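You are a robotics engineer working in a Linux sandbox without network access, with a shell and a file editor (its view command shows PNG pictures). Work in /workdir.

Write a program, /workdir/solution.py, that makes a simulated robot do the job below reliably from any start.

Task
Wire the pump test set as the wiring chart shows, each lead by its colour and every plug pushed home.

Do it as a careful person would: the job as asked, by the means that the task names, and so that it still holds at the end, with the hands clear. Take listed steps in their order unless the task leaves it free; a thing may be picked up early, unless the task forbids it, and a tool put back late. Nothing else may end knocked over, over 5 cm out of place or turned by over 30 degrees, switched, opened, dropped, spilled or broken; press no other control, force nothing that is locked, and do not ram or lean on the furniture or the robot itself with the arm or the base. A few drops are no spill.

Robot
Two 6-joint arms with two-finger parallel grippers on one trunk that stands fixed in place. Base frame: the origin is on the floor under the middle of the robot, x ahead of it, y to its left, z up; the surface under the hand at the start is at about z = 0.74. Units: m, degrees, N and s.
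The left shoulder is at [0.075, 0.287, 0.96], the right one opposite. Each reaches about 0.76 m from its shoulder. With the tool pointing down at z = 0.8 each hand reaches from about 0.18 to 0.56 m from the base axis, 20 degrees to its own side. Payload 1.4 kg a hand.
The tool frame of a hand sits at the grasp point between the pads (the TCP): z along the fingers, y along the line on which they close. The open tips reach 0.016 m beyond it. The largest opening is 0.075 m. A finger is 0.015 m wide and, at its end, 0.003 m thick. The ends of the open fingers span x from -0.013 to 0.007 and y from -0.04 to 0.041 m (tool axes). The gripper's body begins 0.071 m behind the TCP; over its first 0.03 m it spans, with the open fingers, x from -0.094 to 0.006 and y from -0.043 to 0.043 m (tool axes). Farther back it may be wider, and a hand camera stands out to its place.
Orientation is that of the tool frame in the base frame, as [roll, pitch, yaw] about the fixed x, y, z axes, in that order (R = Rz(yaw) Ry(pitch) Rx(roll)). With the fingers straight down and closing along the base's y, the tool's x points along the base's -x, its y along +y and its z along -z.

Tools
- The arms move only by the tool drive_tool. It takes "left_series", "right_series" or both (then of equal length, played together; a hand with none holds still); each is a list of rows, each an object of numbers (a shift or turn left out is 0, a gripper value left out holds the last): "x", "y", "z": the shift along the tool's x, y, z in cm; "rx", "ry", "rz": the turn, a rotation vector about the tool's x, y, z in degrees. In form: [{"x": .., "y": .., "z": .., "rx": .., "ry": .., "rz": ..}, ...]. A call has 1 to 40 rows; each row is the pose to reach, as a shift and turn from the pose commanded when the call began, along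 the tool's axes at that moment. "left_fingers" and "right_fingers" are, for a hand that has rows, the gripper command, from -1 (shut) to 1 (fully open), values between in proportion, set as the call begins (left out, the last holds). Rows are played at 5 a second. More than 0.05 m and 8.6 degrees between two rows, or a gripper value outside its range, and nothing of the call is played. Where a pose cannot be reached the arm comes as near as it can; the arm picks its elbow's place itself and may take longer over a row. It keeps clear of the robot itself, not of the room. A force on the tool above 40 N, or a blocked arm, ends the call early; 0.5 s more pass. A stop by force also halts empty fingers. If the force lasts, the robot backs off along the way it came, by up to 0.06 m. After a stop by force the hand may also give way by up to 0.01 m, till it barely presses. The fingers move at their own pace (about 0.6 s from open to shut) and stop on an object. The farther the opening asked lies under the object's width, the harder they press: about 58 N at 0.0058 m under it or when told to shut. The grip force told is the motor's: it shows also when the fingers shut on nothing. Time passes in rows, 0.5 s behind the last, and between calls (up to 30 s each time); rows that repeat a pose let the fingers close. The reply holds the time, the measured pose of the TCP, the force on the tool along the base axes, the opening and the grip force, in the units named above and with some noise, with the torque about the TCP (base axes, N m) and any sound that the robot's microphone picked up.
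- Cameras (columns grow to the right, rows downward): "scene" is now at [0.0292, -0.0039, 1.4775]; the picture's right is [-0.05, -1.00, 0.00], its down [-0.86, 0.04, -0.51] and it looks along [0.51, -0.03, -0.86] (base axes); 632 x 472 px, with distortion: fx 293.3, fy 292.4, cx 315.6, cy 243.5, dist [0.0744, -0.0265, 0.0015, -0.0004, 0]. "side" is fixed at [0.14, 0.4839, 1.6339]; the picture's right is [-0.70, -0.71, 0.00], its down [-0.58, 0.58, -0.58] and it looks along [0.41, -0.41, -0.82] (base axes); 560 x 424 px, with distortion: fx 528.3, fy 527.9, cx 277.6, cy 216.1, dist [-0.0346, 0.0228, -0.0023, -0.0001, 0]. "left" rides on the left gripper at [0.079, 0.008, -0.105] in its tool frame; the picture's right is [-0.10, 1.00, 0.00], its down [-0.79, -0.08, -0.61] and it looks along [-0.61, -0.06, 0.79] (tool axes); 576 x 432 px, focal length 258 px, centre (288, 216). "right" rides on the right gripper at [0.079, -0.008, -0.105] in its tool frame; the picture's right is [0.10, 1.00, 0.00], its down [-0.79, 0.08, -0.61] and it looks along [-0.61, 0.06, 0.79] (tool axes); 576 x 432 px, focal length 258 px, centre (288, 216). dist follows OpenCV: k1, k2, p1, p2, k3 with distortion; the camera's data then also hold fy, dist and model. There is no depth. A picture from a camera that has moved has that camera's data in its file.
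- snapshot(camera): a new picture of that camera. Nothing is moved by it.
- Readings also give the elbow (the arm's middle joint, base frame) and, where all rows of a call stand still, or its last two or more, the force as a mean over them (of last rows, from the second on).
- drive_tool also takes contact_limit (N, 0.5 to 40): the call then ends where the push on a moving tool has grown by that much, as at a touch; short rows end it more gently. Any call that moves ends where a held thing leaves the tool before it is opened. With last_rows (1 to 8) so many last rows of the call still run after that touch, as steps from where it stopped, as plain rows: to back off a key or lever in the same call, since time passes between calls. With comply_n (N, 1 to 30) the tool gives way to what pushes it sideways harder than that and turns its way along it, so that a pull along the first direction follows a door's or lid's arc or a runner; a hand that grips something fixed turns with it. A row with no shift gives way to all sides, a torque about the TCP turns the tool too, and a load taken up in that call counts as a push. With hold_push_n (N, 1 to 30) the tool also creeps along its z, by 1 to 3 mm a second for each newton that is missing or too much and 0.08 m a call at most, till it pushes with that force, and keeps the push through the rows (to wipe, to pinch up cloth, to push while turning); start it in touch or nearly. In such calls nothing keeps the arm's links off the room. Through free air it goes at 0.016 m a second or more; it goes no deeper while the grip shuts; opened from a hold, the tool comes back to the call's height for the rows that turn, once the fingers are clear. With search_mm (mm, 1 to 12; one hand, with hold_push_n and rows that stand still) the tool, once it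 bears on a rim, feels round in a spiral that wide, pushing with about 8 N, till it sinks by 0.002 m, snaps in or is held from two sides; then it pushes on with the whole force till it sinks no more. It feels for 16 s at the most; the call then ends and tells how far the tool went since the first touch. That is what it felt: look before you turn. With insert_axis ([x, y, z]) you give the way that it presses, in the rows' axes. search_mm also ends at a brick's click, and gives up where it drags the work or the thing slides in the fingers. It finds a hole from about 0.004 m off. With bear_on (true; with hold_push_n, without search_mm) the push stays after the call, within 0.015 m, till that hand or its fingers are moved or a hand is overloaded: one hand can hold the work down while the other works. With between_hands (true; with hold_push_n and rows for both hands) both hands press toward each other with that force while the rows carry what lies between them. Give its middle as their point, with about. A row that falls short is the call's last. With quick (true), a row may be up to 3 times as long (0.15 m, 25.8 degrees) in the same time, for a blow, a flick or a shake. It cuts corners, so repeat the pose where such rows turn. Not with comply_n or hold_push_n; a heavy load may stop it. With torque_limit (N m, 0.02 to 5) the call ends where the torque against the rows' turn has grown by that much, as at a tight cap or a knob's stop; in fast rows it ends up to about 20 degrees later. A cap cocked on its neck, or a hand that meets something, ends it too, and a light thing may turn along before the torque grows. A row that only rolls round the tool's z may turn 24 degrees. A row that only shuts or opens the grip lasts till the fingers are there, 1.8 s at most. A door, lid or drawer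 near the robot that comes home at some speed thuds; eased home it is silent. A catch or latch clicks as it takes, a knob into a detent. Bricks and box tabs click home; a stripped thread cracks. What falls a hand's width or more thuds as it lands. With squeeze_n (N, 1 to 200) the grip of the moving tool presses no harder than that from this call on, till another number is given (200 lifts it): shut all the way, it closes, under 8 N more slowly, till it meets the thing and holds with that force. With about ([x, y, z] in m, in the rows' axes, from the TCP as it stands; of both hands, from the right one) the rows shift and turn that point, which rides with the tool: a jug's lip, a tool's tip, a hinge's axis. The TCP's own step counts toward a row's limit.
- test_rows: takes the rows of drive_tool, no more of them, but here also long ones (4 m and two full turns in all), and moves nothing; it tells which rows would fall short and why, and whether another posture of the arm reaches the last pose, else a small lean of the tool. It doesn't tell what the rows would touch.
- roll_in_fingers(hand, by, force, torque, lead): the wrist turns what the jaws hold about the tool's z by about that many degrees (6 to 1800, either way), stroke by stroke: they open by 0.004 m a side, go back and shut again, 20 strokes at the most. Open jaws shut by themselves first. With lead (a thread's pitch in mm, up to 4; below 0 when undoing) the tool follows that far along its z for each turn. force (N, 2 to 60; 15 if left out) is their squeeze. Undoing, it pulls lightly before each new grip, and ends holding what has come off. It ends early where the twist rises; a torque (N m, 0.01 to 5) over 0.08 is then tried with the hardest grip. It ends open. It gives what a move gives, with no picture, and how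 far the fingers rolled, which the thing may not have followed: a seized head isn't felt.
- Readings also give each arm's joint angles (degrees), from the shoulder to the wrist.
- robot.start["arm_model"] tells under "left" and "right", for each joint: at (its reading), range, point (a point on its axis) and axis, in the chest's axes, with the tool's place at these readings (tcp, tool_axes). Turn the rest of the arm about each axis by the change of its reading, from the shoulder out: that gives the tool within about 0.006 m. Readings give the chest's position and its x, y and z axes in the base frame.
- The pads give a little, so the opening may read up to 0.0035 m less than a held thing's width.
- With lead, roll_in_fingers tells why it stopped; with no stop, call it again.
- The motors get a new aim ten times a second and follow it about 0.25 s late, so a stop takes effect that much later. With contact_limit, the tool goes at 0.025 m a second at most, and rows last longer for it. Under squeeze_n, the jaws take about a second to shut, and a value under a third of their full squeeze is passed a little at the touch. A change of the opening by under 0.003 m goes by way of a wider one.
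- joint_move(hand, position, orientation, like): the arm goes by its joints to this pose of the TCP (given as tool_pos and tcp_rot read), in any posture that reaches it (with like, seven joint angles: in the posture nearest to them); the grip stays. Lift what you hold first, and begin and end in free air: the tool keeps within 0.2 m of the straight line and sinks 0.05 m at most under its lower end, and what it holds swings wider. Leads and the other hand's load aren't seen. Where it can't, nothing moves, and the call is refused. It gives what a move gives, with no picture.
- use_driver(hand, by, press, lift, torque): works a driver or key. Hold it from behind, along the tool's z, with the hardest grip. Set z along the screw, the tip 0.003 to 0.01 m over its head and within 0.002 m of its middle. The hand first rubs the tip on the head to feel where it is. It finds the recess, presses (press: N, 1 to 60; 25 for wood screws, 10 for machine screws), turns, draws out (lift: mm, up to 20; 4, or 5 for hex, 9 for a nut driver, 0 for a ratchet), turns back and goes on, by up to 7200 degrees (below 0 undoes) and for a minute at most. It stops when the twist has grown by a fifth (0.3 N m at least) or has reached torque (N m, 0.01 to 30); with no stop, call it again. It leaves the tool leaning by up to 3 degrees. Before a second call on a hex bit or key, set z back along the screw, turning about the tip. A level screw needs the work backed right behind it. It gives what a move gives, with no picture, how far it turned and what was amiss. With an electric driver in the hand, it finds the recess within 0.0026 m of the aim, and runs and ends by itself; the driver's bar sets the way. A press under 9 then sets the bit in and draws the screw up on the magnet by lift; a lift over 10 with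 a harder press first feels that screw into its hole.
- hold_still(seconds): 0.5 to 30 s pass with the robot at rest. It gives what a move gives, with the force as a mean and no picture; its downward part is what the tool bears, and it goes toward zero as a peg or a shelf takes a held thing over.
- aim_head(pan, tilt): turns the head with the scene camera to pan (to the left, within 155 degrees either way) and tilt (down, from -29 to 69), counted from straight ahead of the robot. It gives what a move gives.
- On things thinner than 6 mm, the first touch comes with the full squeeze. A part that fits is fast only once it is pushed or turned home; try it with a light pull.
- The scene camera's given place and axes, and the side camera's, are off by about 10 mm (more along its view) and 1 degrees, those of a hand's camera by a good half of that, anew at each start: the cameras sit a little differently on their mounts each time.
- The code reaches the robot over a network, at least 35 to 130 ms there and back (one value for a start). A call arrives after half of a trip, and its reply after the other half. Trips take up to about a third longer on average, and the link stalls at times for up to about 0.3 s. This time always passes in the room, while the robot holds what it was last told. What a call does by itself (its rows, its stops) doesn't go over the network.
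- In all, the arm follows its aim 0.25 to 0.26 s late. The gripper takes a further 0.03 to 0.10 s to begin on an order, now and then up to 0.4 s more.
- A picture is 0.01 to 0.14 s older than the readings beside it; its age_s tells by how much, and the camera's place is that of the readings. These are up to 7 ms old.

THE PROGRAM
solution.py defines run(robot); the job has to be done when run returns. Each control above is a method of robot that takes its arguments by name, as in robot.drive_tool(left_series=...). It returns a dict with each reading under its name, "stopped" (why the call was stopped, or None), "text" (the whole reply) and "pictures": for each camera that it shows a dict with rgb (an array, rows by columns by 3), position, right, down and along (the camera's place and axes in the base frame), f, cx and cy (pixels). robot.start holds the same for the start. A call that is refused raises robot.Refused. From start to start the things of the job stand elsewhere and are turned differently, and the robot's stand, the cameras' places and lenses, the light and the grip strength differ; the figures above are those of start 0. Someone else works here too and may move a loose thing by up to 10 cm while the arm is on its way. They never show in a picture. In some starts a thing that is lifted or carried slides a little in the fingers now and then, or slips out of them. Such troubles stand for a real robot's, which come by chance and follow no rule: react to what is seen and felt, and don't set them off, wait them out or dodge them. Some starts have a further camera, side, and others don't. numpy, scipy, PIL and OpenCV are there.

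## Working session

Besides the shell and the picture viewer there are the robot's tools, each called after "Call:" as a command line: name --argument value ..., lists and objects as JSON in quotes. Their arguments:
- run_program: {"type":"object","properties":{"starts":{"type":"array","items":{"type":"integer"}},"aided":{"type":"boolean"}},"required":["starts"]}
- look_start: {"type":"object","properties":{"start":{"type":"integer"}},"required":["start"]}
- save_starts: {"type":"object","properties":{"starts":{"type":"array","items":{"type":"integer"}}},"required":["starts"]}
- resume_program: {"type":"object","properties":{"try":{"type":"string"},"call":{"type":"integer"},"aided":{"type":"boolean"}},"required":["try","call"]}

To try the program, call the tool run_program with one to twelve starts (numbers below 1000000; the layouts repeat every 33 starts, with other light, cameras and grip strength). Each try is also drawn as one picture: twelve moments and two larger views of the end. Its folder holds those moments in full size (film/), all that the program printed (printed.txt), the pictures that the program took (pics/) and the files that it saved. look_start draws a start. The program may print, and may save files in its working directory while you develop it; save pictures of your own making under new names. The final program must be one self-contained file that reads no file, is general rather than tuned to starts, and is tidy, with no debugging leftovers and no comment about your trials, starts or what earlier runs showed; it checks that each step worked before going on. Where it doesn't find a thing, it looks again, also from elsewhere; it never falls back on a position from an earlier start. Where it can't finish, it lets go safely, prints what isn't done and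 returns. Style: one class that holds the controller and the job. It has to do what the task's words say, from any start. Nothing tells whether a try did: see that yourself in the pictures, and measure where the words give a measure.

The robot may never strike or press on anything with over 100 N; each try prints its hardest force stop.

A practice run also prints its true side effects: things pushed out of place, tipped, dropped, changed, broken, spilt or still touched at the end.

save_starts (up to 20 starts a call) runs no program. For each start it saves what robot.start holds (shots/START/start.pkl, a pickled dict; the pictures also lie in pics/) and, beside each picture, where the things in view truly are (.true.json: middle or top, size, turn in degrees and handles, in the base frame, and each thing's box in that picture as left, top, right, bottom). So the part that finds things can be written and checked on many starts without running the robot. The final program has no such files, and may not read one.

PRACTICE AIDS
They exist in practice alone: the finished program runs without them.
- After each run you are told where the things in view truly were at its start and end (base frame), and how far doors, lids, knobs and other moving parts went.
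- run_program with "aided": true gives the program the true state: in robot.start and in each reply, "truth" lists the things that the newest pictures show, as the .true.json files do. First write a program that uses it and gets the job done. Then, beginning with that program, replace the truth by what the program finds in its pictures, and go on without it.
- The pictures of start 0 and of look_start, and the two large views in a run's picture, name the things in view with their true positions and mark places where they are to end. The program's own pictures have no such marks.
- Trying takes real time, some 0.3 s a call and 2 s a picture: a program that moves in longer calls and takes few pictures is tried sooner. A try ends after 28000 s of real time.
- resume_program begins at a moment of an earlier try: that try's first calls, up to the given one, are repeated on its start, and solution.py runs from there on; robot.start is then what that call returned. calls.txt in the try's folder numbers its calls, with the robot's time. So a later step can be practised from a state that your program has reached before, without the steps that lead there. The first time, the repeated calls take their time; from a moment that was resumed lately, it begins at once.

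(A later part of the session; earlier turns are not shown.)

```bash
cd /workdir && cat src/p5_job.py
```

```text
    # ------------------------------------------------------------------ surveying

    def socket_pose(self, socket):
        return self.box_pose(socket.box) @ frame((0, socket.y, 0))

    def open_sockets(self, colour):
        return [socket for socket in self.sockets if socket.colour == colour and not socket.done]

    def find_boxes(self):
        """Calibrate both cameras, find the three boxes, and learn which socket is which."""
        spots = (("left", 0.26, "ARRAY"), ("left", 0.03, "CONTROLLER"),
                 ("right", -0.29, "MOTOR"), ("right", -0.06, "CONTROLLER"))
        for attempt, (x, shift) in enumerate(((0.38, 0), (0.35, 0.06), (0.35, -0.06), (0.38, 0.12),
                                              (0.38, -0.12))):
            for hand, y, expected in spots:
                self.travel(hand, hand_frame((x, y + shift, 0.88), tilt=48))
                view, arm = self.look(hand), self.arms[hand]
                if arm.mount is arm.told_mount and not self.calibrate(view):
                    continue
                self.place(view)
                for name in PANELS if attempt else [expected]:
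                    if name not in self.boxes:
                        self.find_panel(view, name)
                for box in self.boxes.values():
                    self.learn_panel(view, box)
            if len(self.boxes) == len(PANELS) and all(
                    arm.mount is not arm.told_mount for arm in self.arms.values()):
                break
        else:
            raise Setback("the boxes were not all found")
        for colour, ends in CHART.items():
            for name, label in ends:
                box = self.boxes[name]
                self.sockets.append(Record(colour=colour, box=box, label=label, done=False,
                                           y=PANELS[name][1][box.labels.index(label)]))

    def face(self):
        """The x of the controller's panel, and the y that parts the two groups of leads."""
        pose = self.box_pose(self.boxes["CONTROLLER"])
        inner = {side: [side * self.socket_pose(socket)[1, 3] for socket in self.sockets
                        if socket.box.name == "CONTROLLER" and self.side(socket.colour) == side]
                 for side in (1, -1)}
        return pose[0, 3], (min(inner[1]) - min(inner[-1])) / 2

    def side(self, colour):
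        """1 for a lead that leaves the controller to the left, -1 for one to the right."""
        ys = {name == "CONTROLLER": self.box_pose(self.boxes[name])[1, 3] for name, _ in CHART[colour]}
        return 1 if ys[False] > ys[True] else -1

    def loose(self, colour):
        """The known loose plugs of a lead, from the middle of the bench outward."""
        return sorted((plug for plug in self.plugs if plug.colour == colour),
                      key=lambda plug: self.side(colour) * plug.pose[1, 3])

    def look_down(self, hand, x, y, yaw=0):
        """Look at the bench from above, and note where it is bare."""
        self.set_gap(hand, FULL_GAP)
        self.travel(hand, self.within_reach(hand, hand_frame((x, y, 0.9), yaw)))
        view = self.look(hand)
        for box in self.boxes.values() if not any(socket.done for socket in self.sockets) else ():
            self.learn_panel(view, box)
        for pose, low, high in self.blocks():
            self.blank(view, carry(pose, corners(np.subtract(low, 0.003), np.add(high, 0.003))))
        pixels, shown = self.bench_pixels(view)
        foreign = ramp(norm(self.off_wood(view), axis=2), 0.12, 0.2)
        self.clutter[shown] = sample(foreign, pixels)[shown]
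        return view

    def survey(self, colours, hints=None, yaw=0):
        """Find the loose plugs of these colours: first near the hints, and without hints all over."""
        (face, divide), hints, thorough = self.face(), hints or [], hints is None
        half = [(0.06, 0.07), (0.18, 0.07), (0.18, 0.27), (0.1, 0.45), (0.06, 0.27)]
        spots = [(HANDS[side < 0], face - back, divide + side * out)
                 for side in (-1, 1) for back, out in half]
        spots[:0] = [(HANDS[self.side(colours[0]) < 0], np.clip(x + 0.03, face - 0.18, face - 0.06), y)
                     for x, y in hints]
        for hand, x, y in spots:
            wanted = [colour for colour in colours if len(self.open_sockets(colour)) > sum(
                plug.clear > CERTAIN for plug in self.loose(colour))]
            if not wanted and not thorough:
                return
            view = self.look_down(hand, x, y, yaw)
            for colour in wanted:
                self.note_plugs(colour, self.find_plugs(view, colour))

    def note_plugs(self, colour, found):
        """Keep the clearest sightings of a colour, one for each of its loose plugs."""
        def near(plug, others, distance):
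            return sum(other.colour == colour and norm(middle(other.pose) - middle(plug.pose)) < distance
                       for other in others)

        kept = []
        for plug in found:
            plug.clear -= 0.1 * near(plug, self.ghosts, 0.025)
        for plug in sorted(found + self.loose(colour), key=lambda plug: -plug.clear):
            if plug.clear > LIKELY and not near(plug, kept, 0.06):
                kept.append(plug)
        others = [plug for plug in self.plugs if plug.colour != colour]
        self.plugs = others + kept[:len(self.open_sockets(colour))]

    # ------------------------------------------------------------------ planning

    def grasp_pose(self, turn=0, roll=0, tilt=TILT):
        """The tool's pose in a lying plug's frame, with the fingertips on the bench."""
        reach = OVERHANG - 0.009 if tilt == TILT else BODY / 2
        pose = frame((-reach, 0, 0), turn, roll) @ hand_frame((-0.009 * tilt / TILT, 0, 0), tilt=tilt)
        drop = self.fingertip_level(pose, 2 * PLUG_RADIUS) + PLUG_RADIUS
        return frame(carry(frame(yaw=turn), (0, drop * np.tan(np.radians(roll)), -drop))) @ pose

    def insertion_roll(self, hand, socket):
        """The best roll about the pin for pushing a plug home with this hand: (cost, roll)."""
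        options, grasp = [], self.grasp_pose()
        for roll in np.array([0, -10, -20, -30, 10]) * SIDE[hand]:
            home = self.socket_pose(socket) @ frame(roll=roll)
            angles, margin = self.inverse(hand, home @ grasp)
            pressed = self.pressing(hand, angles, inv(grasp)[:3, 3], 30 * home[:3, 0])
            margin = min(margin, self.margin(hand, pressed) + 3,
                         self.inverse(hand, raised(home @ grasp, 0.03, 0.05), angles)[1])
            options.append((abs(roll) / 5 + max(0, 12 - margin) + 100 * (margin < 3), roll))
        return min(options)

    def awkwardness(self, hand, pose):
        """What it costs to come down to a tool pose, by the room and the joints' margin."""
        poses = [raised(pose, height) for height in (0, 0.02, 0.04, 0.06)]
        room = self.clearances(poses, self.hand_points(PICK_GAP)).min()
        margin = min(self.inverse(hand, pose)[1] for pose in poses[::3]) if room > 0.003 else 0
        return max(0, 12 - room * 1000) + max(0, 10 - margin) if margin > 2 else np.inf

    def choose_grasp(self, job):
        """The cheapest hand and grasp for a job; with some, the plug can only be laid elsewhere."""
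        options, best = [], None
        lying = frame((*job.plug.pose[:2, 3], TABLE + PLUG_RADIUS), heading(job.plug.pose))
        for hand in HANDS:
            if job.socket:
                onward, roll = self.insertion_roll(hand, job.socket)
            else:
                onward, roll = 40 * (SIDE[hand] != self.side(job.plug.colour)), 0
            for tilt, lean, turn in product((TILT, 10), (0, -8, 8, -15, 15, -22, 22), (0, -15, 15, 180)):
                direct = bool(job.socket) and tilt == TILT and turn != 180 and abs(lean) < 10 and onward < 100
                cost = abs(lean) / 4 + (lean / 10) ** 2 + min(abs(turn), 30) / 4 + 4 * (tilt != TILT)
                options.append(Record(hand=hand, direct=direct, turn=turn, tilt=tilt, lean=lean, roll=roll,
                                      cost=cost + (25 if job.socket and not direct else onward)))
        for option in sorted(options, key=lambda option: option.cost):
            if best and best.cost <= option.cost:
                break
            option.pose = self.grasp_pose(option.turn, option.lean, option.tilt)
            option.cost += self.awkwardness(option.hand, lying @ option.pose)
            if option.cost < (best.cost if best else np.inf):
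                best = option
        return best

    def resting_place(self, grasp, wish):
        """A bare place near a wished one where a plug can be laid down and taken up again."""
        face, options = self.face()[0], []
        patch = np.mgrid[-0.07:0.03:0.003, -0.024:0.025:0.003, 0:1].reshape(3, -1).T
        facing = heading(wish) if abs(heading(wish)) < 100 else np.sign(heading(wish)) * 90
        for back, shift, ease in product(np.arange(0.07, 0.215, 0.01), np.arange(-0.06, 0.061, 0.015),
                                         (1, 0.75, 0.5, 0)):
            pose = frame((face - back, wish[1, 3] + shift, TABLE + PLUG_RADIUS), facing * ease)
            cells = (carry(pose, patch) - BENCH[0, 0])[None, :, 1::-1] / CELL
            cost = 100 * abs(face - back - wish[0, 3]) + 200 * abs(shift) + 15 * (1 - ease)
            cost += 500 * max(0, face - 0.215 - carry(pose, (-0.045, 0, 0))[0])
            options.append((cost + 100 * sample(self.clutter, cells).mean(), pose))
        held, best = self.grasp_pose(180 * (grasp.turn == 180), 0, grasp.tilt), (np.inf, None)
        for cost, pose in sorted(options, key=lambda option: option[0]):
            if cost >= best[0]:
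                break
            cost += self.awkwardness(grasp.hand, pose @ held) + min(
                self.awkwardness(hand, pose @ self.grasp_pose()) for hand in HANDS)
            if cost < best[0]:
                best = cost, pose
        if best[1] is None:
            raise Setback("there is no place to lay the plug down")
        return best[1], best[1] @ held

    def jobs(self, colour):
        """What could be done next with a lead; the lowest rank is the most pressing.

        A finished lead loops over the bench, and a plug lifted from under the loop would hook it.
        So each lead is first drawn out to its own side. Then the leads are plugged in one by one,
        those near the boxes first, and the controller's end before the other.
        """
        (face, divide), side, plugs = self.face(), self.side(colour), self.loose(colour)
        sockets = sorted(self.open_sockets(colour), key=lambda socket: socket.box.name != "CONTROLLER")
        if len(plugs) == len(sockets) == 1:
            yield Record(rank=-30, plug=plugs[0], socket=sockets[0], name=(colour, "last"))
        elif len(plugs) == len(sockets) == 2:
            x, y, _ = plugs[0].pose[:3, 3]
            for index in (0, 1):
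                yield Record(rank=100 * (face - x) + 25 * index, plug=plugs[index], socket=sockets[index],
                             name=(colour, index))
            if side * (divide - y) > 0.025:
                yield Record(rank=-100, plug=plugs[1], socket=None, name=(colour, "draw"),
                             wish=frame((x, divide + side * (LEAD + 0.005), 0), side * 90))

    def next_job(self):
        """The most pressing job that can be done, with its grasp, or None."""
        jobs, best = [job for colour in CHART for job in self.jobs(colour)], None
        for job in jobs:
            job.rank += self.trouble[job.name]
        for job in sorted(jobs, key=lambda job: job.rank):
            if best and best.rank <= job.rank:
                break
            job.grasp = self.choose_grasp(job)
            job.rank += job.grasp.cost / 5 if job.grasp else np.inf
            if job.rank < (best.rank if best else np.inf):
                best = job
        return best

    # ------------------------------------------------------------------ handling

    def land(self, hand, level):
        """Lower the hand until it rests on the bench, which is expected at that level."""
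        drop = self.fingertip_level(self.pose(hand), self.gap(hand)) - level - 0.002
        for _ in range(10):
            pose = self.pose(hand)
            rows = self.path([pose, raised(pose, -np.clip(drop, 0.0035, 0.05))], 0.14)
            self.play(hand, [inv(pose) @ row for row in rows])
            if self.reply[hand + "_force"][2] > 4.5 or self.reply["stopped"]:
                return
            drop = 0
        raise Setback("the bench was not felt")

    def learn_bench(self, hand, plug):
        """Improve the calibration by fingertips that rest on the bench beside a plug."""
        def height(state):
            pose = self.correction(hand, self.angles(hand), state) @ self.read_pose(hand)
            return np.array([self.fingertip_level(pose, self.gap(hand)) - TABLE])

        seen = inv(self.pose(hand)) @ plug.pose
        self.learn(hand, 0.002 ** 2, height)
        plug.pose = frame((self.pose(hand) @ seen)[:3, 3], heading(self.pose(hand) @ seen))

    def pick(self, plug, grasp):
        """Grasp a lying plug and lift it. Gives its pose in the tool frame, or None if it has moved."""
        hand, planned = grasp.hand, plug.pose
        self.set_gap(hand, PICK_GAP)
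        plug.pose = frame((*planned[:2, 3], TABLE + PLUG_RADIUS), heading(planned))
        self.travel(hand, raised(plug.pose @ grasp.pose, 0.065) @ frame((0.01, 0, -0.008)))
        for height, least in ((0.04, LIKELY), (0.022, FAINT + 0.2)):
            if self.follow_plug(hand, plug, 0.04) > least:
                break
            plug.pose = frame((*planned[:2, 3], TABLE + PLUG_RADIUS), heading(planned))
            self.move(hand, raised(plug.pose @ grasp.pose, height))
        else:
            self.plugs = [other for other in self.plugs if other.colour != plug.colour]
            self.ghosts.append(plug)
            raise Setback(f"the {plug.colour} plug is not where it was")
        change = inv(planned) @ plug.pose
        if abs(change[1, 3]) > 0.025 or abs(change[0, 3]) > 0.04 or abs(heading(change)) > 12:
            return None
        self.settle(hand, raised(plug.pose @ grasp.pose, 0.022), 0.005)
        self.follow_plug(hand, plug, 0.014)
        for _ in range(4):
            self.settle(hand, raised(plug.pose @ grasp.pose, 0.014), 0.0015)
            self.land(hand, plug.pose[2, 3] - PLUG_RADIUS)
            self.follow_plug(hand, plug, 0.009, landed=True)
            self.learn_bench(hand, plug)
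            centre = frame((-0.02, 0, 0))
            error = inv(plug.pose @ centre) @ self.pose(hand) @ inv(grasp.pose) @ centre
            self.debug5 = error
            if abs(error[0, 3]) < (0.0035 if grasp.direct else 0.006) and abs(error[1, 3]) < 0.0035:
                break
            self.move(hand, raised(self.pose(hand), 0.018))
        else:
            raise Setback(f"the fingers did not come down beside the {plug.colour} plug")
        lying = inv(self.pose(hand)) @ plug.pose
        self.set_gap(hand, 0)
        if self.gap(hand) > 0.0138:
            # A cable is caught beside the plug: grip again just above it.
            self.set_gap(hand, PICK_GAP)
            self.settle(hand, raised(self.pose(hand), 0.0055), 0.001)
            lying = inv(self.pose(hand)) @ plug.pose
            self.set_gap(hand, 0)
        if not 0.009 < self.gap(hand) < 0.0138:
            self.set_gap(hand, PICK_GAP)
            raise Setback(f"the fingers did not close on the {plug.colour} plug alone")
        self.plugs = [other for other in self.plugs if other.colour != plug.colour]
        self.move(hand, raised(self.pose(hand), 0.06))
        pitch = np.degrees(np.arctan2(lying[2, 0], -lying[0, 0]))
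        return frame(lying[:3, 3] * [1, 0, 1]) @ inv(hand_frame((0, 0, 0), tilt=pitch))

    def lay_down(self, grasp, wish):
        """Put a held plug down on a bare place; gives where that is."""
        place, pose = self.resting_place(grasp, wish)
        self.travel(grasp.hand, raised(pose, 0.055))
        self.move(grasp.hand, raised(pose, 0.02), pace=0.5)
        self.land(grasp.hand, TABLE + 0.005)
        self.set_gap(grasp.hand, PICK_GAP)
        return place

    def watch(self, hand, socket, grip, panel=None):
        """See the panel and the held plug: from afar at first, then close by a known panel."""
        view = self.look(hand)
        grip = self.follow_grip(view, socket.colour, grip)
        plug = corners((-0.05, -0.007, -0.007), (0.004, 0.007, 0.007))
        self.blank(view, carry(view.tool @ grip, plug))
        for other in self.sockets:
            if other.done and other.box is socket.box:
                pose = self.box_pose(socket.box) if panel is None else panel
                self.blank(view, carry(pose @ frame((0, other.y, 0)), plug))
        if panel is None:
            panel = self.learn_panel(view, socket.box)
            self.debug7 = view, Record(pose=panel, clear=self.debug2[1])
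            return panel, grip
        seen, _, share = self.fit_panel(view, socket.box, panel, doubt(3, 1), reaches=(6, 4, 3, 2, 1.5, 1.5))
        self.debug7 = view, Record(pose=seen, clear=share)
        return seen if share > 0.5 else panel, grip

    def insert(self, hand, socket, grip, roll):
        """Bring a held plug to its socket and push it in until it snaps home."""
        def aim(standoff, side=0.0, up=0.0):
            return panel @ frame((-PIN - standoff, socket.y + side, up), roll=roll) @ inv(grip)

        def tip():
            return carry(grip, (PIN, 0, 0))

        def depth():
            return carry(inv(panel) @ self.pose(hand), tip())[0]

        for standoff, side, up in ((0.035, 0, 0.08), (0.06, 0.03, 0.09), (0.06, -0.03, 0.06)):
            panel = self.box_pose(socket.box)
            self.travel(hand, aim(standoff, side, up), tip()[None])
            panel, grip = self.watch(hand, socket, grip)
            if panel is not None:
                break
        else:
            raise Setback(f"the {socket.box.name} panel was not recognised")
        self.move(hand, aim(0.02, up=0.02))
        self.settle(hand, aim(0.01), 0.003, tip())
        for side, up in np.array(FEELING) / 1000:
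            panel, grip = self.watch(hand, socket, grip, panel)
            along, _, height = middle(self.grasp_pose() @ grip) + [BODY / 2, 0, 0]
            self.debug6 = 'grip', along, np.array([height])
            if not -0.008 < along < 0.009:
                break
            self.settle(hand, aim(0.006, side, up), 0.0012, tip())
            axis, heard = panel[:3, 0], len(self.sounds)
            self.debug6 = 'before', depth(), carry(inv(panel) @ self.pose(hand), tip())[1:] - [socket.y, 0]
            self.push(hand, tip(), axis, ((0.007, 1), (0.011, 5), (0.016, 10), (0.017, 16), (0.017, 16),
                                          (0.014, 0)))
            self.debug6 = 'felt', depth(), carry(inv(panel) @ self.pose(hand), tip())[1:] - [socket.y, 0]
            for force, least in ((25, 0.003), (32, 0.008)):
                if "snap" not in self.sounds[heard:] and depth() > least:
                    self.push(hand, tip(), axis, ((0.004, force), (0.004, force), (0.003, 0)))
                    self.debug6 = force, depth(), carry(inv(panel) @ self.pose(hand), tip())[1:] - [socket.y, 0]
            if "snap" in self.sounds[heard:]:
                socket.done = True
                self.set_gap(hand, PICK_GAP)
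                self.move(hand, raised(self.pose(hand), 0.02, 0.008), raised(self.pose(hand), 0.05, 0.03))
                return
            back = max(depth(), 0) + 0.012
            self.push(hand, tip(), -axis, ((back / 2, 8), (back, 0)))
            self.settle(hand, aim(0.01), 0.003, tip())
        self.move(hand, aim(0.035, up=0.03))
        raise Setback(f"the {socket.colour} plug did not go into its socket")

    def holding(self, hand):
        return self.gap(hand) > 0.003 and self.reply[hand + "_finger_force"] > 20

    def attempt(self, step, *arguments):
        """Carry out a step and give its result, or say why it failed and give None."""
        try:
            return step(*arguments)
        except Setback as setback:
            print(f"Setback: {setback}.")
            return None

    def clear_hand(self, hand):
        """Open the fingers and rise clear of the leads."""
        self.set_gap(hand, max(self.gap(hand), PICK_GAP))
        pose = self.pose(hand)
        if pose[2, 3] < TABLE + 0.07:
            self.move(hand, raised(pose, TABLE + 0.085 - pose[2, 3]))

    def carry_out(self, job):
        """Take a plug to its socket or to a better place, and find what is then loose of its lead."""
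        plug, grasp, colour = job.plug, job.grasp, job.plug.colour
        others = [other.pose[:2, 3] for other in self.loose(colour) if other is not plug]
        self.trouble[job.name] += 12
        grip = self.attempt(self.pick, plug, grasp)
        if grip is not None and grasp.direct:
            self.attempt(self.insert, grasp.hand, job.socket, grip, grasp.roll)
        place = self.socket_pose(job.socket) if job.socket and job.socket.done else plug.pose
        for wish in (plug.pose if job.socket else job.wish, plug.pose):
            if self.holding(grasp.hand):
                laid = self.attempt(self.lay_down, grasp, wish)
                place = place if laid is None else laid
        self.attempt(self.clear_hand, grasp.hand)
        done = bool(job.socket) and job.socket.done
        reach = 0.36 if done else 0.46
        hints = [(x, np.clip(y, place[1, 3] - reach, place[1, 3] + reach)) for x, y in others]
        self.attempt(self.survey, [colour], ([] if done else [middle(place)[:2]]) + hints)

    def work(self):
        self.find_boxes()
        self.survey(list(CHART))
        searches = [-20, 20, 0]
        for _ in range(45):
            missing = [colour for colour in CHART if self.open_sockets(colour)]
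            job = self.next_job()
            if job:
                self.carry_out(job)
            elif missing and searches:
                self.plugs = []
                self.attempt(self.survey, missing, [], searches.pop())
            else:
                break
        for hand in HANDS:
            self.park(hand)


def run(robot):
    Wiring(robot).work()
```

```bash
cd /workdir && cat src/p3_see.py src/p4_plugs.py
```

```text
    # ------------------------------------------------------------------ seeing

    def look(self, hand):
        """A picture of a hand's camera with the tool's pose and a mask of the usable pixels."""
        picture = self.robot.snapshot(camera=hand)["pictures"][hand]
        return self.make_view(hand, picture, self.gap(hand))

    @staticmethod
    def camera_pose(picture):
        pose = frame(picture["position"])
        axes = np.array([picture["right"], picture["down"], picture["along"]]).T
        pose[:3, :3] = Rotation.from_matrix(axes).as_matrix()
        return pose

    def make_view(self, hand, picture, gap):
        rgb = picture["rgb"].astype(np.float32)
        tones = np.log(np.maximum(cv2.GaussianBlur(rgb, (0, 0), 0.7) - VEIL, 6))
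        view = Record(hand=hand, read=self.camera_pose(picture) @ inv(self.arms[hand].told_mount),
                      angles=self.angles(hand), focal=picture["f"], rgb=rgb,
                      centre=np.array([picture["cx"], picture["cy"]]), wood=None, grain=None,
                      dark=-np.log(rgb.mean(axis=2) + 5), chroma=-np.diff(tones, axis=2),
                      free=np.ones(rgb.shape[:2], np.float32))
        tool = self.place(view)
        view.free[:2] = view.free[-2:] = view.free[:, :2] = view.free[:, -2:] = 0
        for side in (1, -1):
            back, front = (self.finger(part, side, gap) for part in (FINGER_BACK, FINGER_FRONT))
            self.blank(view, carry(tool, np.r_[back[:3], front[:4]]))
            self.blank(view, carry(tool, np.r_[back[2:], front[3:]]))
        body = np.array(list(product((0.008, -0.09), (-0.046, 0.046), (-0.058, -0.11))))
        self.blank(view, carry(tool, body))
        return view

    def place(self, view):
        """Set a view's tool and camera poses by the present calibration."""
        view.tool = self.correction(view.hand, view.angles, self.state) @ view.read
        view.eye = view.tool @ self.arms[view.hand].mount
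        return view.tool

    @staticmethod
    def finger(points, side, gap):
        return (points + [0, gap / 2, 0]) * [1, side, 1]

    @staticmethod
    def blank(view, corners):
        """Mark the pixels behind a convex thing as unusable."""
        hull = cv2.convexHull(np.clip(project(view, corners), -9e3, 9e3).round().astype(np.int32))
        cv2.fillConvexPoly(view.free, hull, 0)
        cv2.polylines(view.free, [hull], True, 0, 4)

    @staticmethod
    def edge_pixels(view, pose, edges):
        """The middles and outward normals, in the picture, of a model's edge pieces."""
        start, end = (project(view, carry(pose, points)) for points in edges)
        along = (end - start) / np.maximum(norm(end - start, axis=1, keepdims=True), 1e-6)
        return (start + end) / 2, along[:, ::-1] * [1, -1]

    def fit(self, view, image, outline, pose, cov, reaches, contrast, masked=True, guess=None,
            swell=0.4):
        """Refine a pose so that the model's outline lies on falling edges of the image.

        pose and cov are what is known beforehand. Returns the new pose, its covariance,
        and the share of the visible outline that has found its edge.
        """
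        known, pose = pose, pose if guess is None else guess
        weight = np.zeros((7, 7))
        weight[:6, :6], weight[6, 6] = inv(cov), 1 / swell ** 2
        for reach in reaches:
            edges = outline(pose)
            pixels, normals = self.edge_pixels(view, pose, edges)
            steps = np.arange(-reach - 1, reach + 1.01, 0.25)
            lines = pixels[:, None] + steps[:, None] * normals[:, None]
            profile = sample(image, lines)
            fall, steps = profile[:, :-8] - profile[:, 8:], steps[4:-4]
            best = np.argmax(fall * (1 - 0.4 * (steps / reach) ** 2), axis=1)
            peak = fall[np.arange(len(best)), best]
            near = np.abs(steps - steps[best, None]) <= 1.25
            crest = np.maximum(fall - 0.6 * peak[:, None], 0) * near + 1e-9
            offset = crest @ steps / crest.sum(axis=1)
            visible = np.ones(len(best), bool)
            if masked:
                visible = sample(view.free, pixels[:, None])[:, 0] > 0.9
            found = visible & (peak > contrast) & (best > 0) & (best < len(steps) - 1)
            middles = (edges[0] + edges[1]) / 2
            moved = [project(view, carry(pose @ twist(step), middles)) for step in np.eye(6) * 1e-5]
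            rest = project(view, carry(pose, middles))
            slopes = np.c_[np.sum((moved - rest) * normals, axis=2).T / 1e-5, np.ones(len(best))]
            pull, step = weight @ np.r_[untwist(inv(pose) @ known), 0], np.zeros(7)
            for _ in range(4):
                trust = found / (1 + ((offset - slopes @ step) / (0.4 * reach)) ** 2) ** 2
                information = slopes.T @ (trust[:, None] * slopes) + weight
                step = np.linalg.solve(information, slopes.T @ (trust * offset) + pull)
            pose = pose @ twist(step)
        self.debug = pixels, normals, offset - slopes @ step, found, visible, step[6]
        matched = found & (np.abs(offset - slopes @ step) < 0.9)
        return pose, inv(information)[:6, :6], matched.sum() / max(visible.sum(), 12)

    def slide(self, view, image, edges, pose, across, along, contrast):
        """Shift a model across and along the line of sight to its strongest edges."""
        sight = pose[:3, 3] - view.eye[:3, 3]
        scale = sight @ view.eye[:3, 2] / view.focal
        span = np.arange(-(across / scale // 1.5), across / scale // 1.5 + 1) * 1.5
        shifts, found = np.array(list(product(span, span))), []
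        for depth in np.linspace(-along, along, 2 * round(along / 0.006) + 1):
            placed = frame(sight / norm(sight) * depth) @ pose
            pixels, normals = self.edge_pixels(view, placed, edges)
            inside, outside = (sample(image, shifts[:, None] + pixels + normals * step)
                               for step in (-2, 2))
            scores = np.clip((inside - outside) / contrast, -1, 1).mean(axis=1)
            shift = shifts[np.argmax(scores)] * scale * (1 + depth / norm(sight))
            found.append((scores.max(), frame(view.eye[:3, :2] @ shift) @ placed))
        return max(found, key=lambda item: item[0])

    def calibrate(self, view):
        """Find how the camera sits on the hand from the outline of the open fingers."""
        line, gap = np.r_[FINGER_BACK[3::-1], FINGER_FRONT[:4]], self.gap(view.hand)
        pieces = [segments(self.finger(line, side, gap)[::-side], 0.002) for side in (1, -1)]
        edges = [np.vstack(part) for part in zip(*pieces)]
        _, guess = self.slide(view, view.dark, edges, view.tool, 0.02, 0.024, 0.3)
        tool, _, share = self.fit(view, view.dark, lambda pose: edges, view.tool, doubt(6, 0.4),
                                  (6, 4, 3, 2, 2), 0.1, masked=False, guess=guess)
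        if share > 0.6:
            self.arms[view.hand].mount = inv(tool) @ view.eye
        return share > 0.6

    # ------------------------------------------------------------------ panels

    @staticmethod
    def draw_panel(name, labels):
        """The ink on a panel, from its top down to just below the sockets."""
        (width, places, _), unit = PANELS[name], LETTER_UNITS[name]
        ink = np.zeros((round((PANEL_TOP + 0.012) / INK_PIXEL), round(width / INK_PIXEL)), np.uint8)

        def pixels(points):
            spots = (np.array(points) * [1, -1] + [width / 2, PANEL_TOP]) / INK_PIXEL - 0.5
            return np.round(spots * 16).astype(np.int32)

        words = [(name, 0, TITLE_LINE)] + [(w, -y, LABEL_LINE) for w, y in zip(labels, places)]
        for word, middle, line in words:
            layer = np.zeros_like(ink)
            left = middle - unit * sum(GLYPHS[letter][0] for letter in word) / 2
            for advance, strokes in map(GLYPHS.get, word):
                lines = [pixels(np.array(stroke) * unit + [left, line]) for stroke in strokes]
                cv2.polylines(layer, lines, False, 255, 9, cv2.LINE_AA, 4)
                left += advance * unit
            top, bottom = pixels([(0, line + 14.2 * unit), (0, line)])[:, 1] // 16 + 1
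            ink[top:bottom] |= layer[top:bottom]
        for y in places:
            cv2.circle(ink, pixels((-y, 0)), int(SOCKET_RADIUS / INK_PIXEL * 16), 255, -1,
                       cv2.LINE_AA, 4)
        return ink.astype(np.float32) / 255

    def panel_model(self, name, labels=()):
        """A panel's ink as a template of 1 mm pixels and as edge pieces in its own frame."""
        ink = self.draw_panel(name, labels)
        fine = cv2.resize(cv2.GaussianBlur(ink, (0, 0), 1.2), None, fx=2, fy=2) > 0.5
        starts, ends = [], []
        for contour in cv2.findContours(fine.astype(np.uint8), cv2.RETR_LIST,
                                        cv2.CHAIN_APPROX_NONE)[0]:
            spots = (contour[::-12, 0] + 0.5) * INK_PIXEL / 2
            line = np.c_[np.zeros(len(spots)), [PANELS[name][0] / 2, PANEL_TOP] - spots]
            starts.append(line)
            ends.append(np.roll(line, -1, axis=0))
        template = cv2.resize(ink, None, fx=0.25, fy=0.25, interpolation=cv2.INTER_AREA)
        return Record(name=name, labels=labels, edges=(np.vstack(starts), np.vstack(ends)),
                      slot=12 + 3 * list(PANELS).index(name) + np.arange(3),
                      template=cv2.GaussianBlur(template, (0, 0), 0.9))

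    @staticmethod
    def rectify(view, pose, size, margin):
        """The ink that the picture shows on a panel's plane, in pixels of 1 mm."""
        (rows, columns), (wider, taller) = size, margin
        y, z = np.meshgrid(columns / 2 - 0.5 - np.arange(-wider, columns + wider),
                           PANEL_TOP * 1000 - 0.5 - np.arange(-taller, rows + taller))
        pixels = project(view, carry(pose, np.stack([0 * y, y, z], axis=2) / 1000))
        ink = cv2.morphologyEx(sample(view.dark, pixels), cv2.MORPH_TOPHAT, np.ones((21, 21)))
        return np.minimum(ink, 0.35) * sample(view.free, pixels)

    def match_panel(self, view, model, poses, margin):
        """Search the planes of these poses for a panel: (likeness, its pose)."""
        found = []
        for pose in poses:
            ink = self.rectify(view, pose, model.template.shape, margin)
            scores = cv2.matchTemplate(ink + 1e-3 * (np.indices(ink.shape)[1] % 2 > 0).astype(
                np.float32), model.template, cv2.TM_CCOEFF_NORMED)
            _, score, _, spot = cv2.minMaxLoc(scores)
            found.append((score, pose @ frame(np.r_[0, np.subtract(margin, spot) / 1000])))
        return max(found, key=lambda item: item[0])

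    def fit_panel(self, view, model, pose, cov, guess=None, reaches=(4, 3, 2.5, 2, 1.5, 1.5)):
        return self.fit(view, view.dark, lambda _: model.edges, pose, cov, reaches, 0.05,
                        guess=guess)

    def find_panel(self, view, name):
        """Look for a box anywhere ahead of the camera, read its labels, and note it."""
        model, (x, y, _) = self.panel_model(name), view.eye[:3, 3]
        planes = [frame((x + ahead, y, TABLE + SOCKET_HEIGHT), yaw, roll)
                  for ahead in np.arange(0.14, 0.40, 0.02) for yaw in (-18, -6, 6, 18)
                  for roll in (-3, 3)]
        score, pose = self.match_panel(view, model, planes, (200, 36))
        planes = [pose @ frame((ahead, 0, 0), yaw, roll) for ahead in np.linspace(-0.012, 0.012, 5)
                  for yaw in (-6, 0, 6) for roll in (-3, 0, 3)]
        score, pose = self.match_panel(view, model, planes, (12, 12))
        if score < 0.5:
            return
        pose, _, share = self.fit_panel(view, model, pose, doubt(15, (3, 3, 8)))
        labels, lead = self.read_labels(view, name, pose)
        self.debug2 = score, share, lead, labels, pose
        if share > 0.6 and lead > 0.1:
            box = self.boxes[name] = self.panel_model(name, labels)
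            self.state[box.slot[:2]] = pose[:2, 3]

    def box_pose(self, box, state=None):
        x, y, yaw = (self.state if state is None else state)[box.slot]
        return frame((x, y, TABLE + SOCKET_HEIGHT), np.degrees(yaw))

    def spot_panel(self, view, box, margin=30):
        """A known panel's pose and covariance as this view shows it, or None."""
        pose, steps = self.box_pose(box), np.linspace(-1, 1, 5) * margin / 30
        middles = project(view, carry(pose, box.edges[0]))
        if np.mean(sample(view.free, middles[None])) < 0.3:
            return None
        planes = [pose @ frame((0.02 * ahead, 0, 0), 4 * yaw, 4 * roll)
                  for ahead in steps for yaw in steps[::2] for roll in steps]
        score, guess = self.match_panel(view, box, planes, (margin, margin))
        pose, cov, share = self.fit_panel(view, box, pose, doubt(20, 6), guess)
        self.debug2 = score, share
        return (pose, cov) if score > 0.4 and share > 0.6 else None

    def learn_panel(self, view, box, margin=30):
        """Improve the calibration and a box's place by this view; gives the panel as seen."""
        found = self.spot_panel(view, box, margin)
        if found is None:
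            return None
        seen = inv(view.tool) @ found[0]
        self.learn(view.hand, found[1] + doubt(1.5, 0.7), lambda state: untwist(
            inv(self.correction(view.hand, view.angles, state) @ view.read @ seen)
            @ self.box_pose(box, state)))
        return self.place(view) @ seen

    def read_labels(self, view, name, pose):
        """The labels from left to right, and how far that reading leads any swap of two."""
        width, places, words = PANELS[name]
        scores = np.zeros((len(places), len(words)))
        for column, word in enumerate(words):
            template = self.panel_model(name, [word] * len(places)).template
            ink = self.rectify(view, pose, template.shape, (0, 0))
            for row, y in enumerate(places):
                middle = round((width / 2 - y) * 1000)
                scores[row, column] = cv2.matchTemplate(
                    ink[21:44, middle - 16:middle + 16], template[23:42, middle - 14:middle + 14],
                    cv2.TM_CCOEFF_NORMED).max()
        order = linear_sum_assignment(-scores)[1]
        scores = scores[:, order]
        swaps = np.diag(scores)[:, None] + np.diag(scores) - scores - scores.T
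        lead = np.min(swaps + 9 * np.eye(len(order))) * (np.diag(scores).min() > 0.6)
        return [words[index] for index in order], lead


    # ------------------------------------------------------------------ plugs

    @staticmethod
    def off_wood(view):
        """How each pixel's chroma differs from that of the bench."""
        if view.wood is None:
            pixels = project(view, BENCH[40::8, 60:-60:8])
            view.wood = np.median(sample(view.chroma, pixels)[sample(view.free, pixels) > 0.9], axis=0)
        return view.chroma - view.wood

    def tint(self, view, colour):
        """How much each pixel has a lead's colour: 0 on the bench, about 1 on the lead."""
        angle, strength = TINTS[colour]
        axes = frame(yaw=angle)[:2, :2].astype(np.float32) / strength
        along, across = np.moveaxis(self.off_wood(view) @ axes, 2, 0)
        too_strong = ramp(cv2.dilate(along, np.ones((5, 5))), 2.1, 2.7)
        stray = np.maximum(np.abs(across) - 0.17 / strength, 0)
        return (np.clip(along - 1.5 * stray, -0.3, 1.3) * (1 - too_strong)).astype(np.float32)

    def cues(self, view, colour):
        """Each pixel's tint, and how a sharp edge runs there as cosine and sine of twice its angle."""
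        if view.grain is None:
            tones = np.log(view.rgb + 5)
            tones = cv2.GaussianBlur(tones, (0, 0), 0.5) - cv2.GaussianBlur(tones, (0, 0), 3)
            dx, dy = (cv2.Scharr(tones, -1, *order) / 32 for order in ((1, 0), (0, 1)))
            tensor = np.stack([dx * dx - dy * dy, 2 * dx * dy, dx * dx + dy * dy], axis=2)
            tensor = cv2.GaussianBlur(tensor.mean(axis=3), (0, 0), 0.6)
            view.grain = tensor[..., :2] / (tensor[..., 2:] + FAINT_EDGE ** 2)
        return np.dstack([self.tint(view, colour), view.grain])

    def plug_edges(self, view, pose):
        """The pieces of a plug's edges in sight, and for each the side (if any) where it ends."""
        eye, hulls, pieces, owners = carry(inv(pose), view.eye[:3, 3]), [], [], []
        for part, (count, *ends) in enumerate(PLUG_PARTS):
            angles = (np.arange(count) + 0.5) * 2 * np.pi / count
            ring = np.c_[np.zeros(count), np.cos(angles), np.sin(angles)]
            front, rear = (ring * radius + [x, 0, 0] for x, radius in ends)
            outward = np.cross(np.roll(front, -1, axis=0) - front, front - rear)
            facing = np.sum(outward * (eye - front), axis=1) > 0
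            lines = [np.stack([front, rear], 1)[facing ^ np.roll(facing, 1) | facing & (part == 0)]]
            for rim, shown in ((front, eye[0] > front[0, 0]), (rear, eye[0] < rear[0, 0])):
                lines.append(np.stack([rim, np.roll(rim, -1, axis=0)], 1)[(facing | shown) & (part < 2)])
            lines = np.vstack(lines)
            lengths = norm(np.diff(project(view, carry(pose, lines)), axis=1), axis=2)[:, 0]
            for (start, end), cuts in zip(lines, 1 + np.minimum(lengths // 3, 12)):
                points = start + np.arange(cuts + 1)[:, None] * (end - start) / cuts
                pieces += zip(points, points[1:])
                owners += [part] * int(cuts)
            pixels = project(view, carry(pose, np.r_[front, rear])).astype(np.float32)
            hulls.append(cv2.convexHull(pixels)[:, 0])
        edges, hidden, covered = np.swapaxes(pieces, 0, 1), False, False
        pixels, normals = self.edge_pixels(view, pose, edges)
        spots = np.array([pixels - 0.2 * normals, pixels + 0.2 * normals])
        for part, hull in enumerate(hulls):
            legs, rays = np.roll(hull, -1, axis=0) - hull, spots[:, :, None] - hull
            inside = np.all(legs[:, 0] * rays[..., 1] > legs[:, 1] * rays[..., 0], axis=2)
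            nearer = np.subtract(owners, part) * (eye[0] - edges[0, :, 0]) > 0
            hidden, covered = hidden | inside.all(axis=0) & nearer, covered | inside
        return edges[:, ~hidden], (1.0 * covered[0] - covered[1])[~hidden]

    def plug_marks(self, view, poses):
        """Where the edges of a plug lie in the picture, at poses that are near the first."""
        edges, sides = self.plug_edges(view, poses[0])
        start, end = (project(view, points @ poses[:, :3, :3].swapaxes(1, 2) + poses[:, None, :3, 3])
                      for points in edges)
        lengths = norm(end - start, axis=2) + 1e-6
        dx, dy = np.moveaxis(end - start, 2, 0) / lengths
        crosswise = edges[0, :, 0] == edges[1, :, 0]
        return Record(pixels=(start + end) / 2, lengths=lengths * (1 + 1.5 * crosswise), rim=sides != 0,
                      outward=np.dstack([dy, -dx]) * sides[:, None],
                      grain=np.dstack([dy * dy - dx * dx, -2 * dx * dy]))

    def likeness(self, view, cues, poses):
        """For each pose, how well sharp edges and how well the tint show a plug there."""
        marks = self.plug_marks(view, poses)
        inner, outer = (np.minimum(sample(cues, marks.pixels + step * marks.outward)[..., 0], 0.8)
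                        for step in (-2, 2))
        values = np.array([np.sum(sample(cues, marks.pixels)[..., 1:] * marks.grain, axis=2),
                           np.clip((inner - outer) / 0.4, -1, 1)])
        lengths = np.array([marks.lengths, marks.lengths * marks.rim])
        seen = lengths * sample(view.free, marks.pixels)
        return np.sum(values * seen, axis=2) / np.maximum(seen.sum(axis=2), 0.8 * lengths.sum(axis=2))

    def sweep_plug(self, view, cues, pose, across):
        """Shift a plug across the line of sight to where it fits best: (score, pose)."""
        marks = self.plug_marks(view, pose[None])
        scale = (middle(pose) - view.eye[:3, 3]) @ view.eye[:3, 2] / view.focal
        pixels, lengths, reach = marks.pixels[0], marks.lengths[0], int(min(across / scale, 80))
        low = np.floor(pixels.min(axis=0)) - 3
        columns, rows = np.minimum(pixels.max(axis=0) - low + 4, 200).astype(int)
        template = np.zeros((rows, columns, 3), np.float32)
        stamps = [(0, np.c_[0 * lengths, marks.grain[0]] / lengths.sum())]
        stamps += [(step, np.outer(marks.rim, [-0.3 * step, 0, 0]) / (lengths @ marks.rim))
                   for step in (-2, 2)]
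        for step, values in stamps:
            u, v = np.minimum(pixels + step * marks.outward[0] - low, 199).round().astype(int).T
            np.add.at(template, (v, u), values * lengths[:, None])
        window = np.dstack(np.meshgrid(*(np.arange(-reach, size + reach) for size in (columns, rows))))
        scores = cv2.matchTemplate(sample(cues, window + low) * sample(view.free, window + low)[..., None],
                                   template, cv2.TM_CCORR)
        _, score, _, spot = cv2.minMaxLoc(scores)
        return score, frame(view.eye[:3, :2] @ np.subtract(spot, reach) * scale) @ pose

    def refine_plug(self, view, cues, guess, known, cov):
        """Climb from a guess to the likeliest pose of a plug that is known roughly."""
        pivot, dice = frame((-BODY, 0, 0)), np.random.default_rng(0)
        sight = carry(inv(guess @ pivot), view.eye[:3, 3])
        spread = doubt(0.7, 3)
        spread[:3, :3] += np.outer(sight, sight) * 0.04 ** 2
        spread, best = inv(inv(spread) + inv(cov)), untwist(inv(known @ pivot) @ guess @ pivot)
        for _ in range(6):
            steps = np.r_[[best], dice.multivariate_normal(best, spread, 300)]
            poses = np.tile(np.eye(4), (len(steps), 1, 1))
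            poses[:, :3, :3], poses[:, :3, 3] = Rotation.from_rotvec(steps[:, 3:]).as_matrix(), steps[:, :3]
            poses = known @ pivot @ poses @ inv(pivot)
            sharp, tinted = self.likeness(view, cues, poses)
            scores = sharp + tinted / 2 - 0.01 * np.sum(steps @ inv(cov) * steps, axis=1)
            top = np.argsort(-scores)[:20]
            best, away = steps[top[0]], steps[top] - steps[top[0]]
            spread = away.T @ away / len(top) + spread / 20
        return Record(pose=poses[top[0]], sharp=sharp[top[0]], tinted=tinted[top[0]], score=scores[top[0]],
                      clear=(sharp + tinted)[top[0]])

    def match_plug(self, view, cues, known, cov, turns, depths, across):
        """Search for a plug round a pose: turned, nearer or farther, and shifted in the picture."""
        pivot, guesses = frame((-BODY / 2, 0, 0)), []
        sight = (known @ pivot)[:3, 3] - view.eye[:3, 3]
        for turn, depth in product(turns, depths):
            pose = frame(sight * depth) @ known @ pivot @ turn @ inv(pivot)
            score, pose = self.sweep_plug(view, cues, pose, across)
            step = untwist(inv(known @ pivot) @ pose @ pivot)
            guesses.append((score - 0.01 * step @ inv(cov + doubt(2, 2)) @ step, pose))
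        guesses.sort(key=lambda guess: -guess[0])
        return max((self.refine_plug(view, cues, pose, known, cov) for _, pose in guesses[:2]),
                   key=lambda found: found.score)

    @staticmethod
    def bench_pixels(view):
        """Where a view shows each cell of the bench, and which of them it shows well."""
        pixels = project(view, BENCH)
        return pixels, (sample(view.free, pixels) > 0.9) & (norm(BENCH - view.eye[:3, 3], axis=2) < 0.33)

    def thick_spots(self, view, tint):
        """Places on the bench where the colour lies wider than a cable and no wider than a plug."""
        pixels, shown = self.bench_pixels(view)
        shown &= sample(tint, pixels) > 0.4
        places, pixels, spots = BENCH[shown][:30000], pixels[shown][:30000], []
        if not len(places):
            return spots
        scale = view.focal / ((places - view.eye[:3, 3]) @ view.eye[:3, 2])
        circle = np.array(arc(0, 0, 1, 1, 0, 337.5)) * scale[:, None, None]
        inner, outer = (np.minimum(sample(tint, pixels[:, None] + circle * radius), 1)
                        for radius in (0.004, 0.016))
        scores = np.sort(inner)[:, :8].mean(axis=1) - np.sort(outer)[:, 6]
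        while scores.max() > 0.25 and len(spots) < 4:
            spots.append(places[np.argmax(scores)])
            scores[norm(places - spots[-1], axis=1) < 0.024] = 0
        return spots

    @staticmethod
    def tail(view, tint, pose):
        """How well a cable, straight or bent, leaves the rear of a lying plug."""
        bend, run = np.meshgrid(np.linspace(-24, 24, 13), np.linspace(0.006, 0.03, 9), indexing="ij")
        points = np.dstack([-0.043 - run, bend * run * (run + 0.006) / 2, -run / 10])
        return np.minimum(sample(tint, project(view, carry(pose, points))), 0.8).mean(axis=1).max()

    def find_plugs(self, view, colour):
        """The loose plugs of a colour that a view shows."""
        cues, plugs = self.cues(view, colour), []
        for spot in self.thick_spots(view, cues[..., 0]):
            tries = [self.sweep_plug(view, cues, frame(spot, yaw) @ frame((BODY / 2, 0, 0)), 0.012)
                     for yaw in range(0, 360, 12)]
            pose = max(tries, key=lambda item: item[0] + self.tail(view, cues[..., 0], item[1]) / 2)[1]
            known = frame((*pose[:2, 3], spot[2]), heading(pose))
            found = self.refine_plug(view, cues, pose, known, doubt((12, 12, 4), (2, 3, 12)))
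            ahead, behind = (self.tail(view, cues[..., 0], found.pose @ end)
                             for end in (frame((-BODY, 0, 0), 180), np.eye(4)))
            plugs.append(Record(colour=colour, clear=found.clear - max(0, ahead - behind) / 2,
                                pose=frame(found.pose[:3, 3], heading(found.pose))))
        return plugs

    def blank_leads(self, view, colour):
        """Mark the pixels of the other bright leads, which may hang before a plug, as unusable."""
        for other, (_, strength) in TINTS.items():
            if other != colour and strength > 0.5:
                view.free[cv2.dilate(self.tint(view, other), np.ones((3, 3))) > 0.65] = 0

    @staticmethod
    def level(view, pose, plane):
        """Slide a seen plug along the line of sight, which tells little, toward a plane that it lies in."""
        point = carry(pose, (-0.022, 0, 0))
        sight, height = point - view.eye[:3, 3], carry(inv(plane), point)[2]
        return frame(-sight * np.clip(height, -0.0035, 0.0035) / (sight @ plane[:3, 2])) @ pose

    def follow_plug(self, hand, plug, across, landed=False):
        """Find a lying plug again from close by; gives how clearly it shows."""
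        view, steps = self.look(hand), np.linspace(-1, 1, 5)
        turns = [frame(yaw=yaw) for yaw in np.arange(-700 * across, 700 * across + 2, 4)]
        cov = doubt((600 * across, 600 * across, 2 + 120 * across), (4, 4, 500 * across))
        self.blank_leads(view, plug.colour)
        found = self.match_plug(view, self.cues(view, plug.colour), plug.pose, cov, turns,
                                steps * 4.5 * across, across)
        self.debug4 = view, found
        if found.clear > FAINT:
            tips = self.fingertip_level(view.tool, self.gap(hand))
            pose = self.level(view, found.pose, frame((0, 0, tips + PLUG_RADIUS))) if landed else found.pose
            plug.pose = frame(middle(pose), heading(pose)) @ frame((BODY / 2, 0, 0))
        return found.clear

    def follow_grip(self, view, colour, grip):
        """See how a held plug sits in the fingers now."""
        turns = [frame(tilt=tilt) for tilt in range(-16, 17, 4)]
        found = self.match_plug(view, self.cues(view, colour) * np.float32([0, 1, 1]), view.tool @ grip,
                                doubt((3, 0.4, 2), (2, 3.5, 1.2)), turns, (-0.05, 0, 0.05), 0.008)
        self.debug4 = view, found
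        plane = view.tool @ inv(self.grasp_pose()) @ frame((0, 0, -0.001))
        return inv(view.tool) @ self.level(view, found.pose, plane) if found.sharp > 0.3 else grip
```

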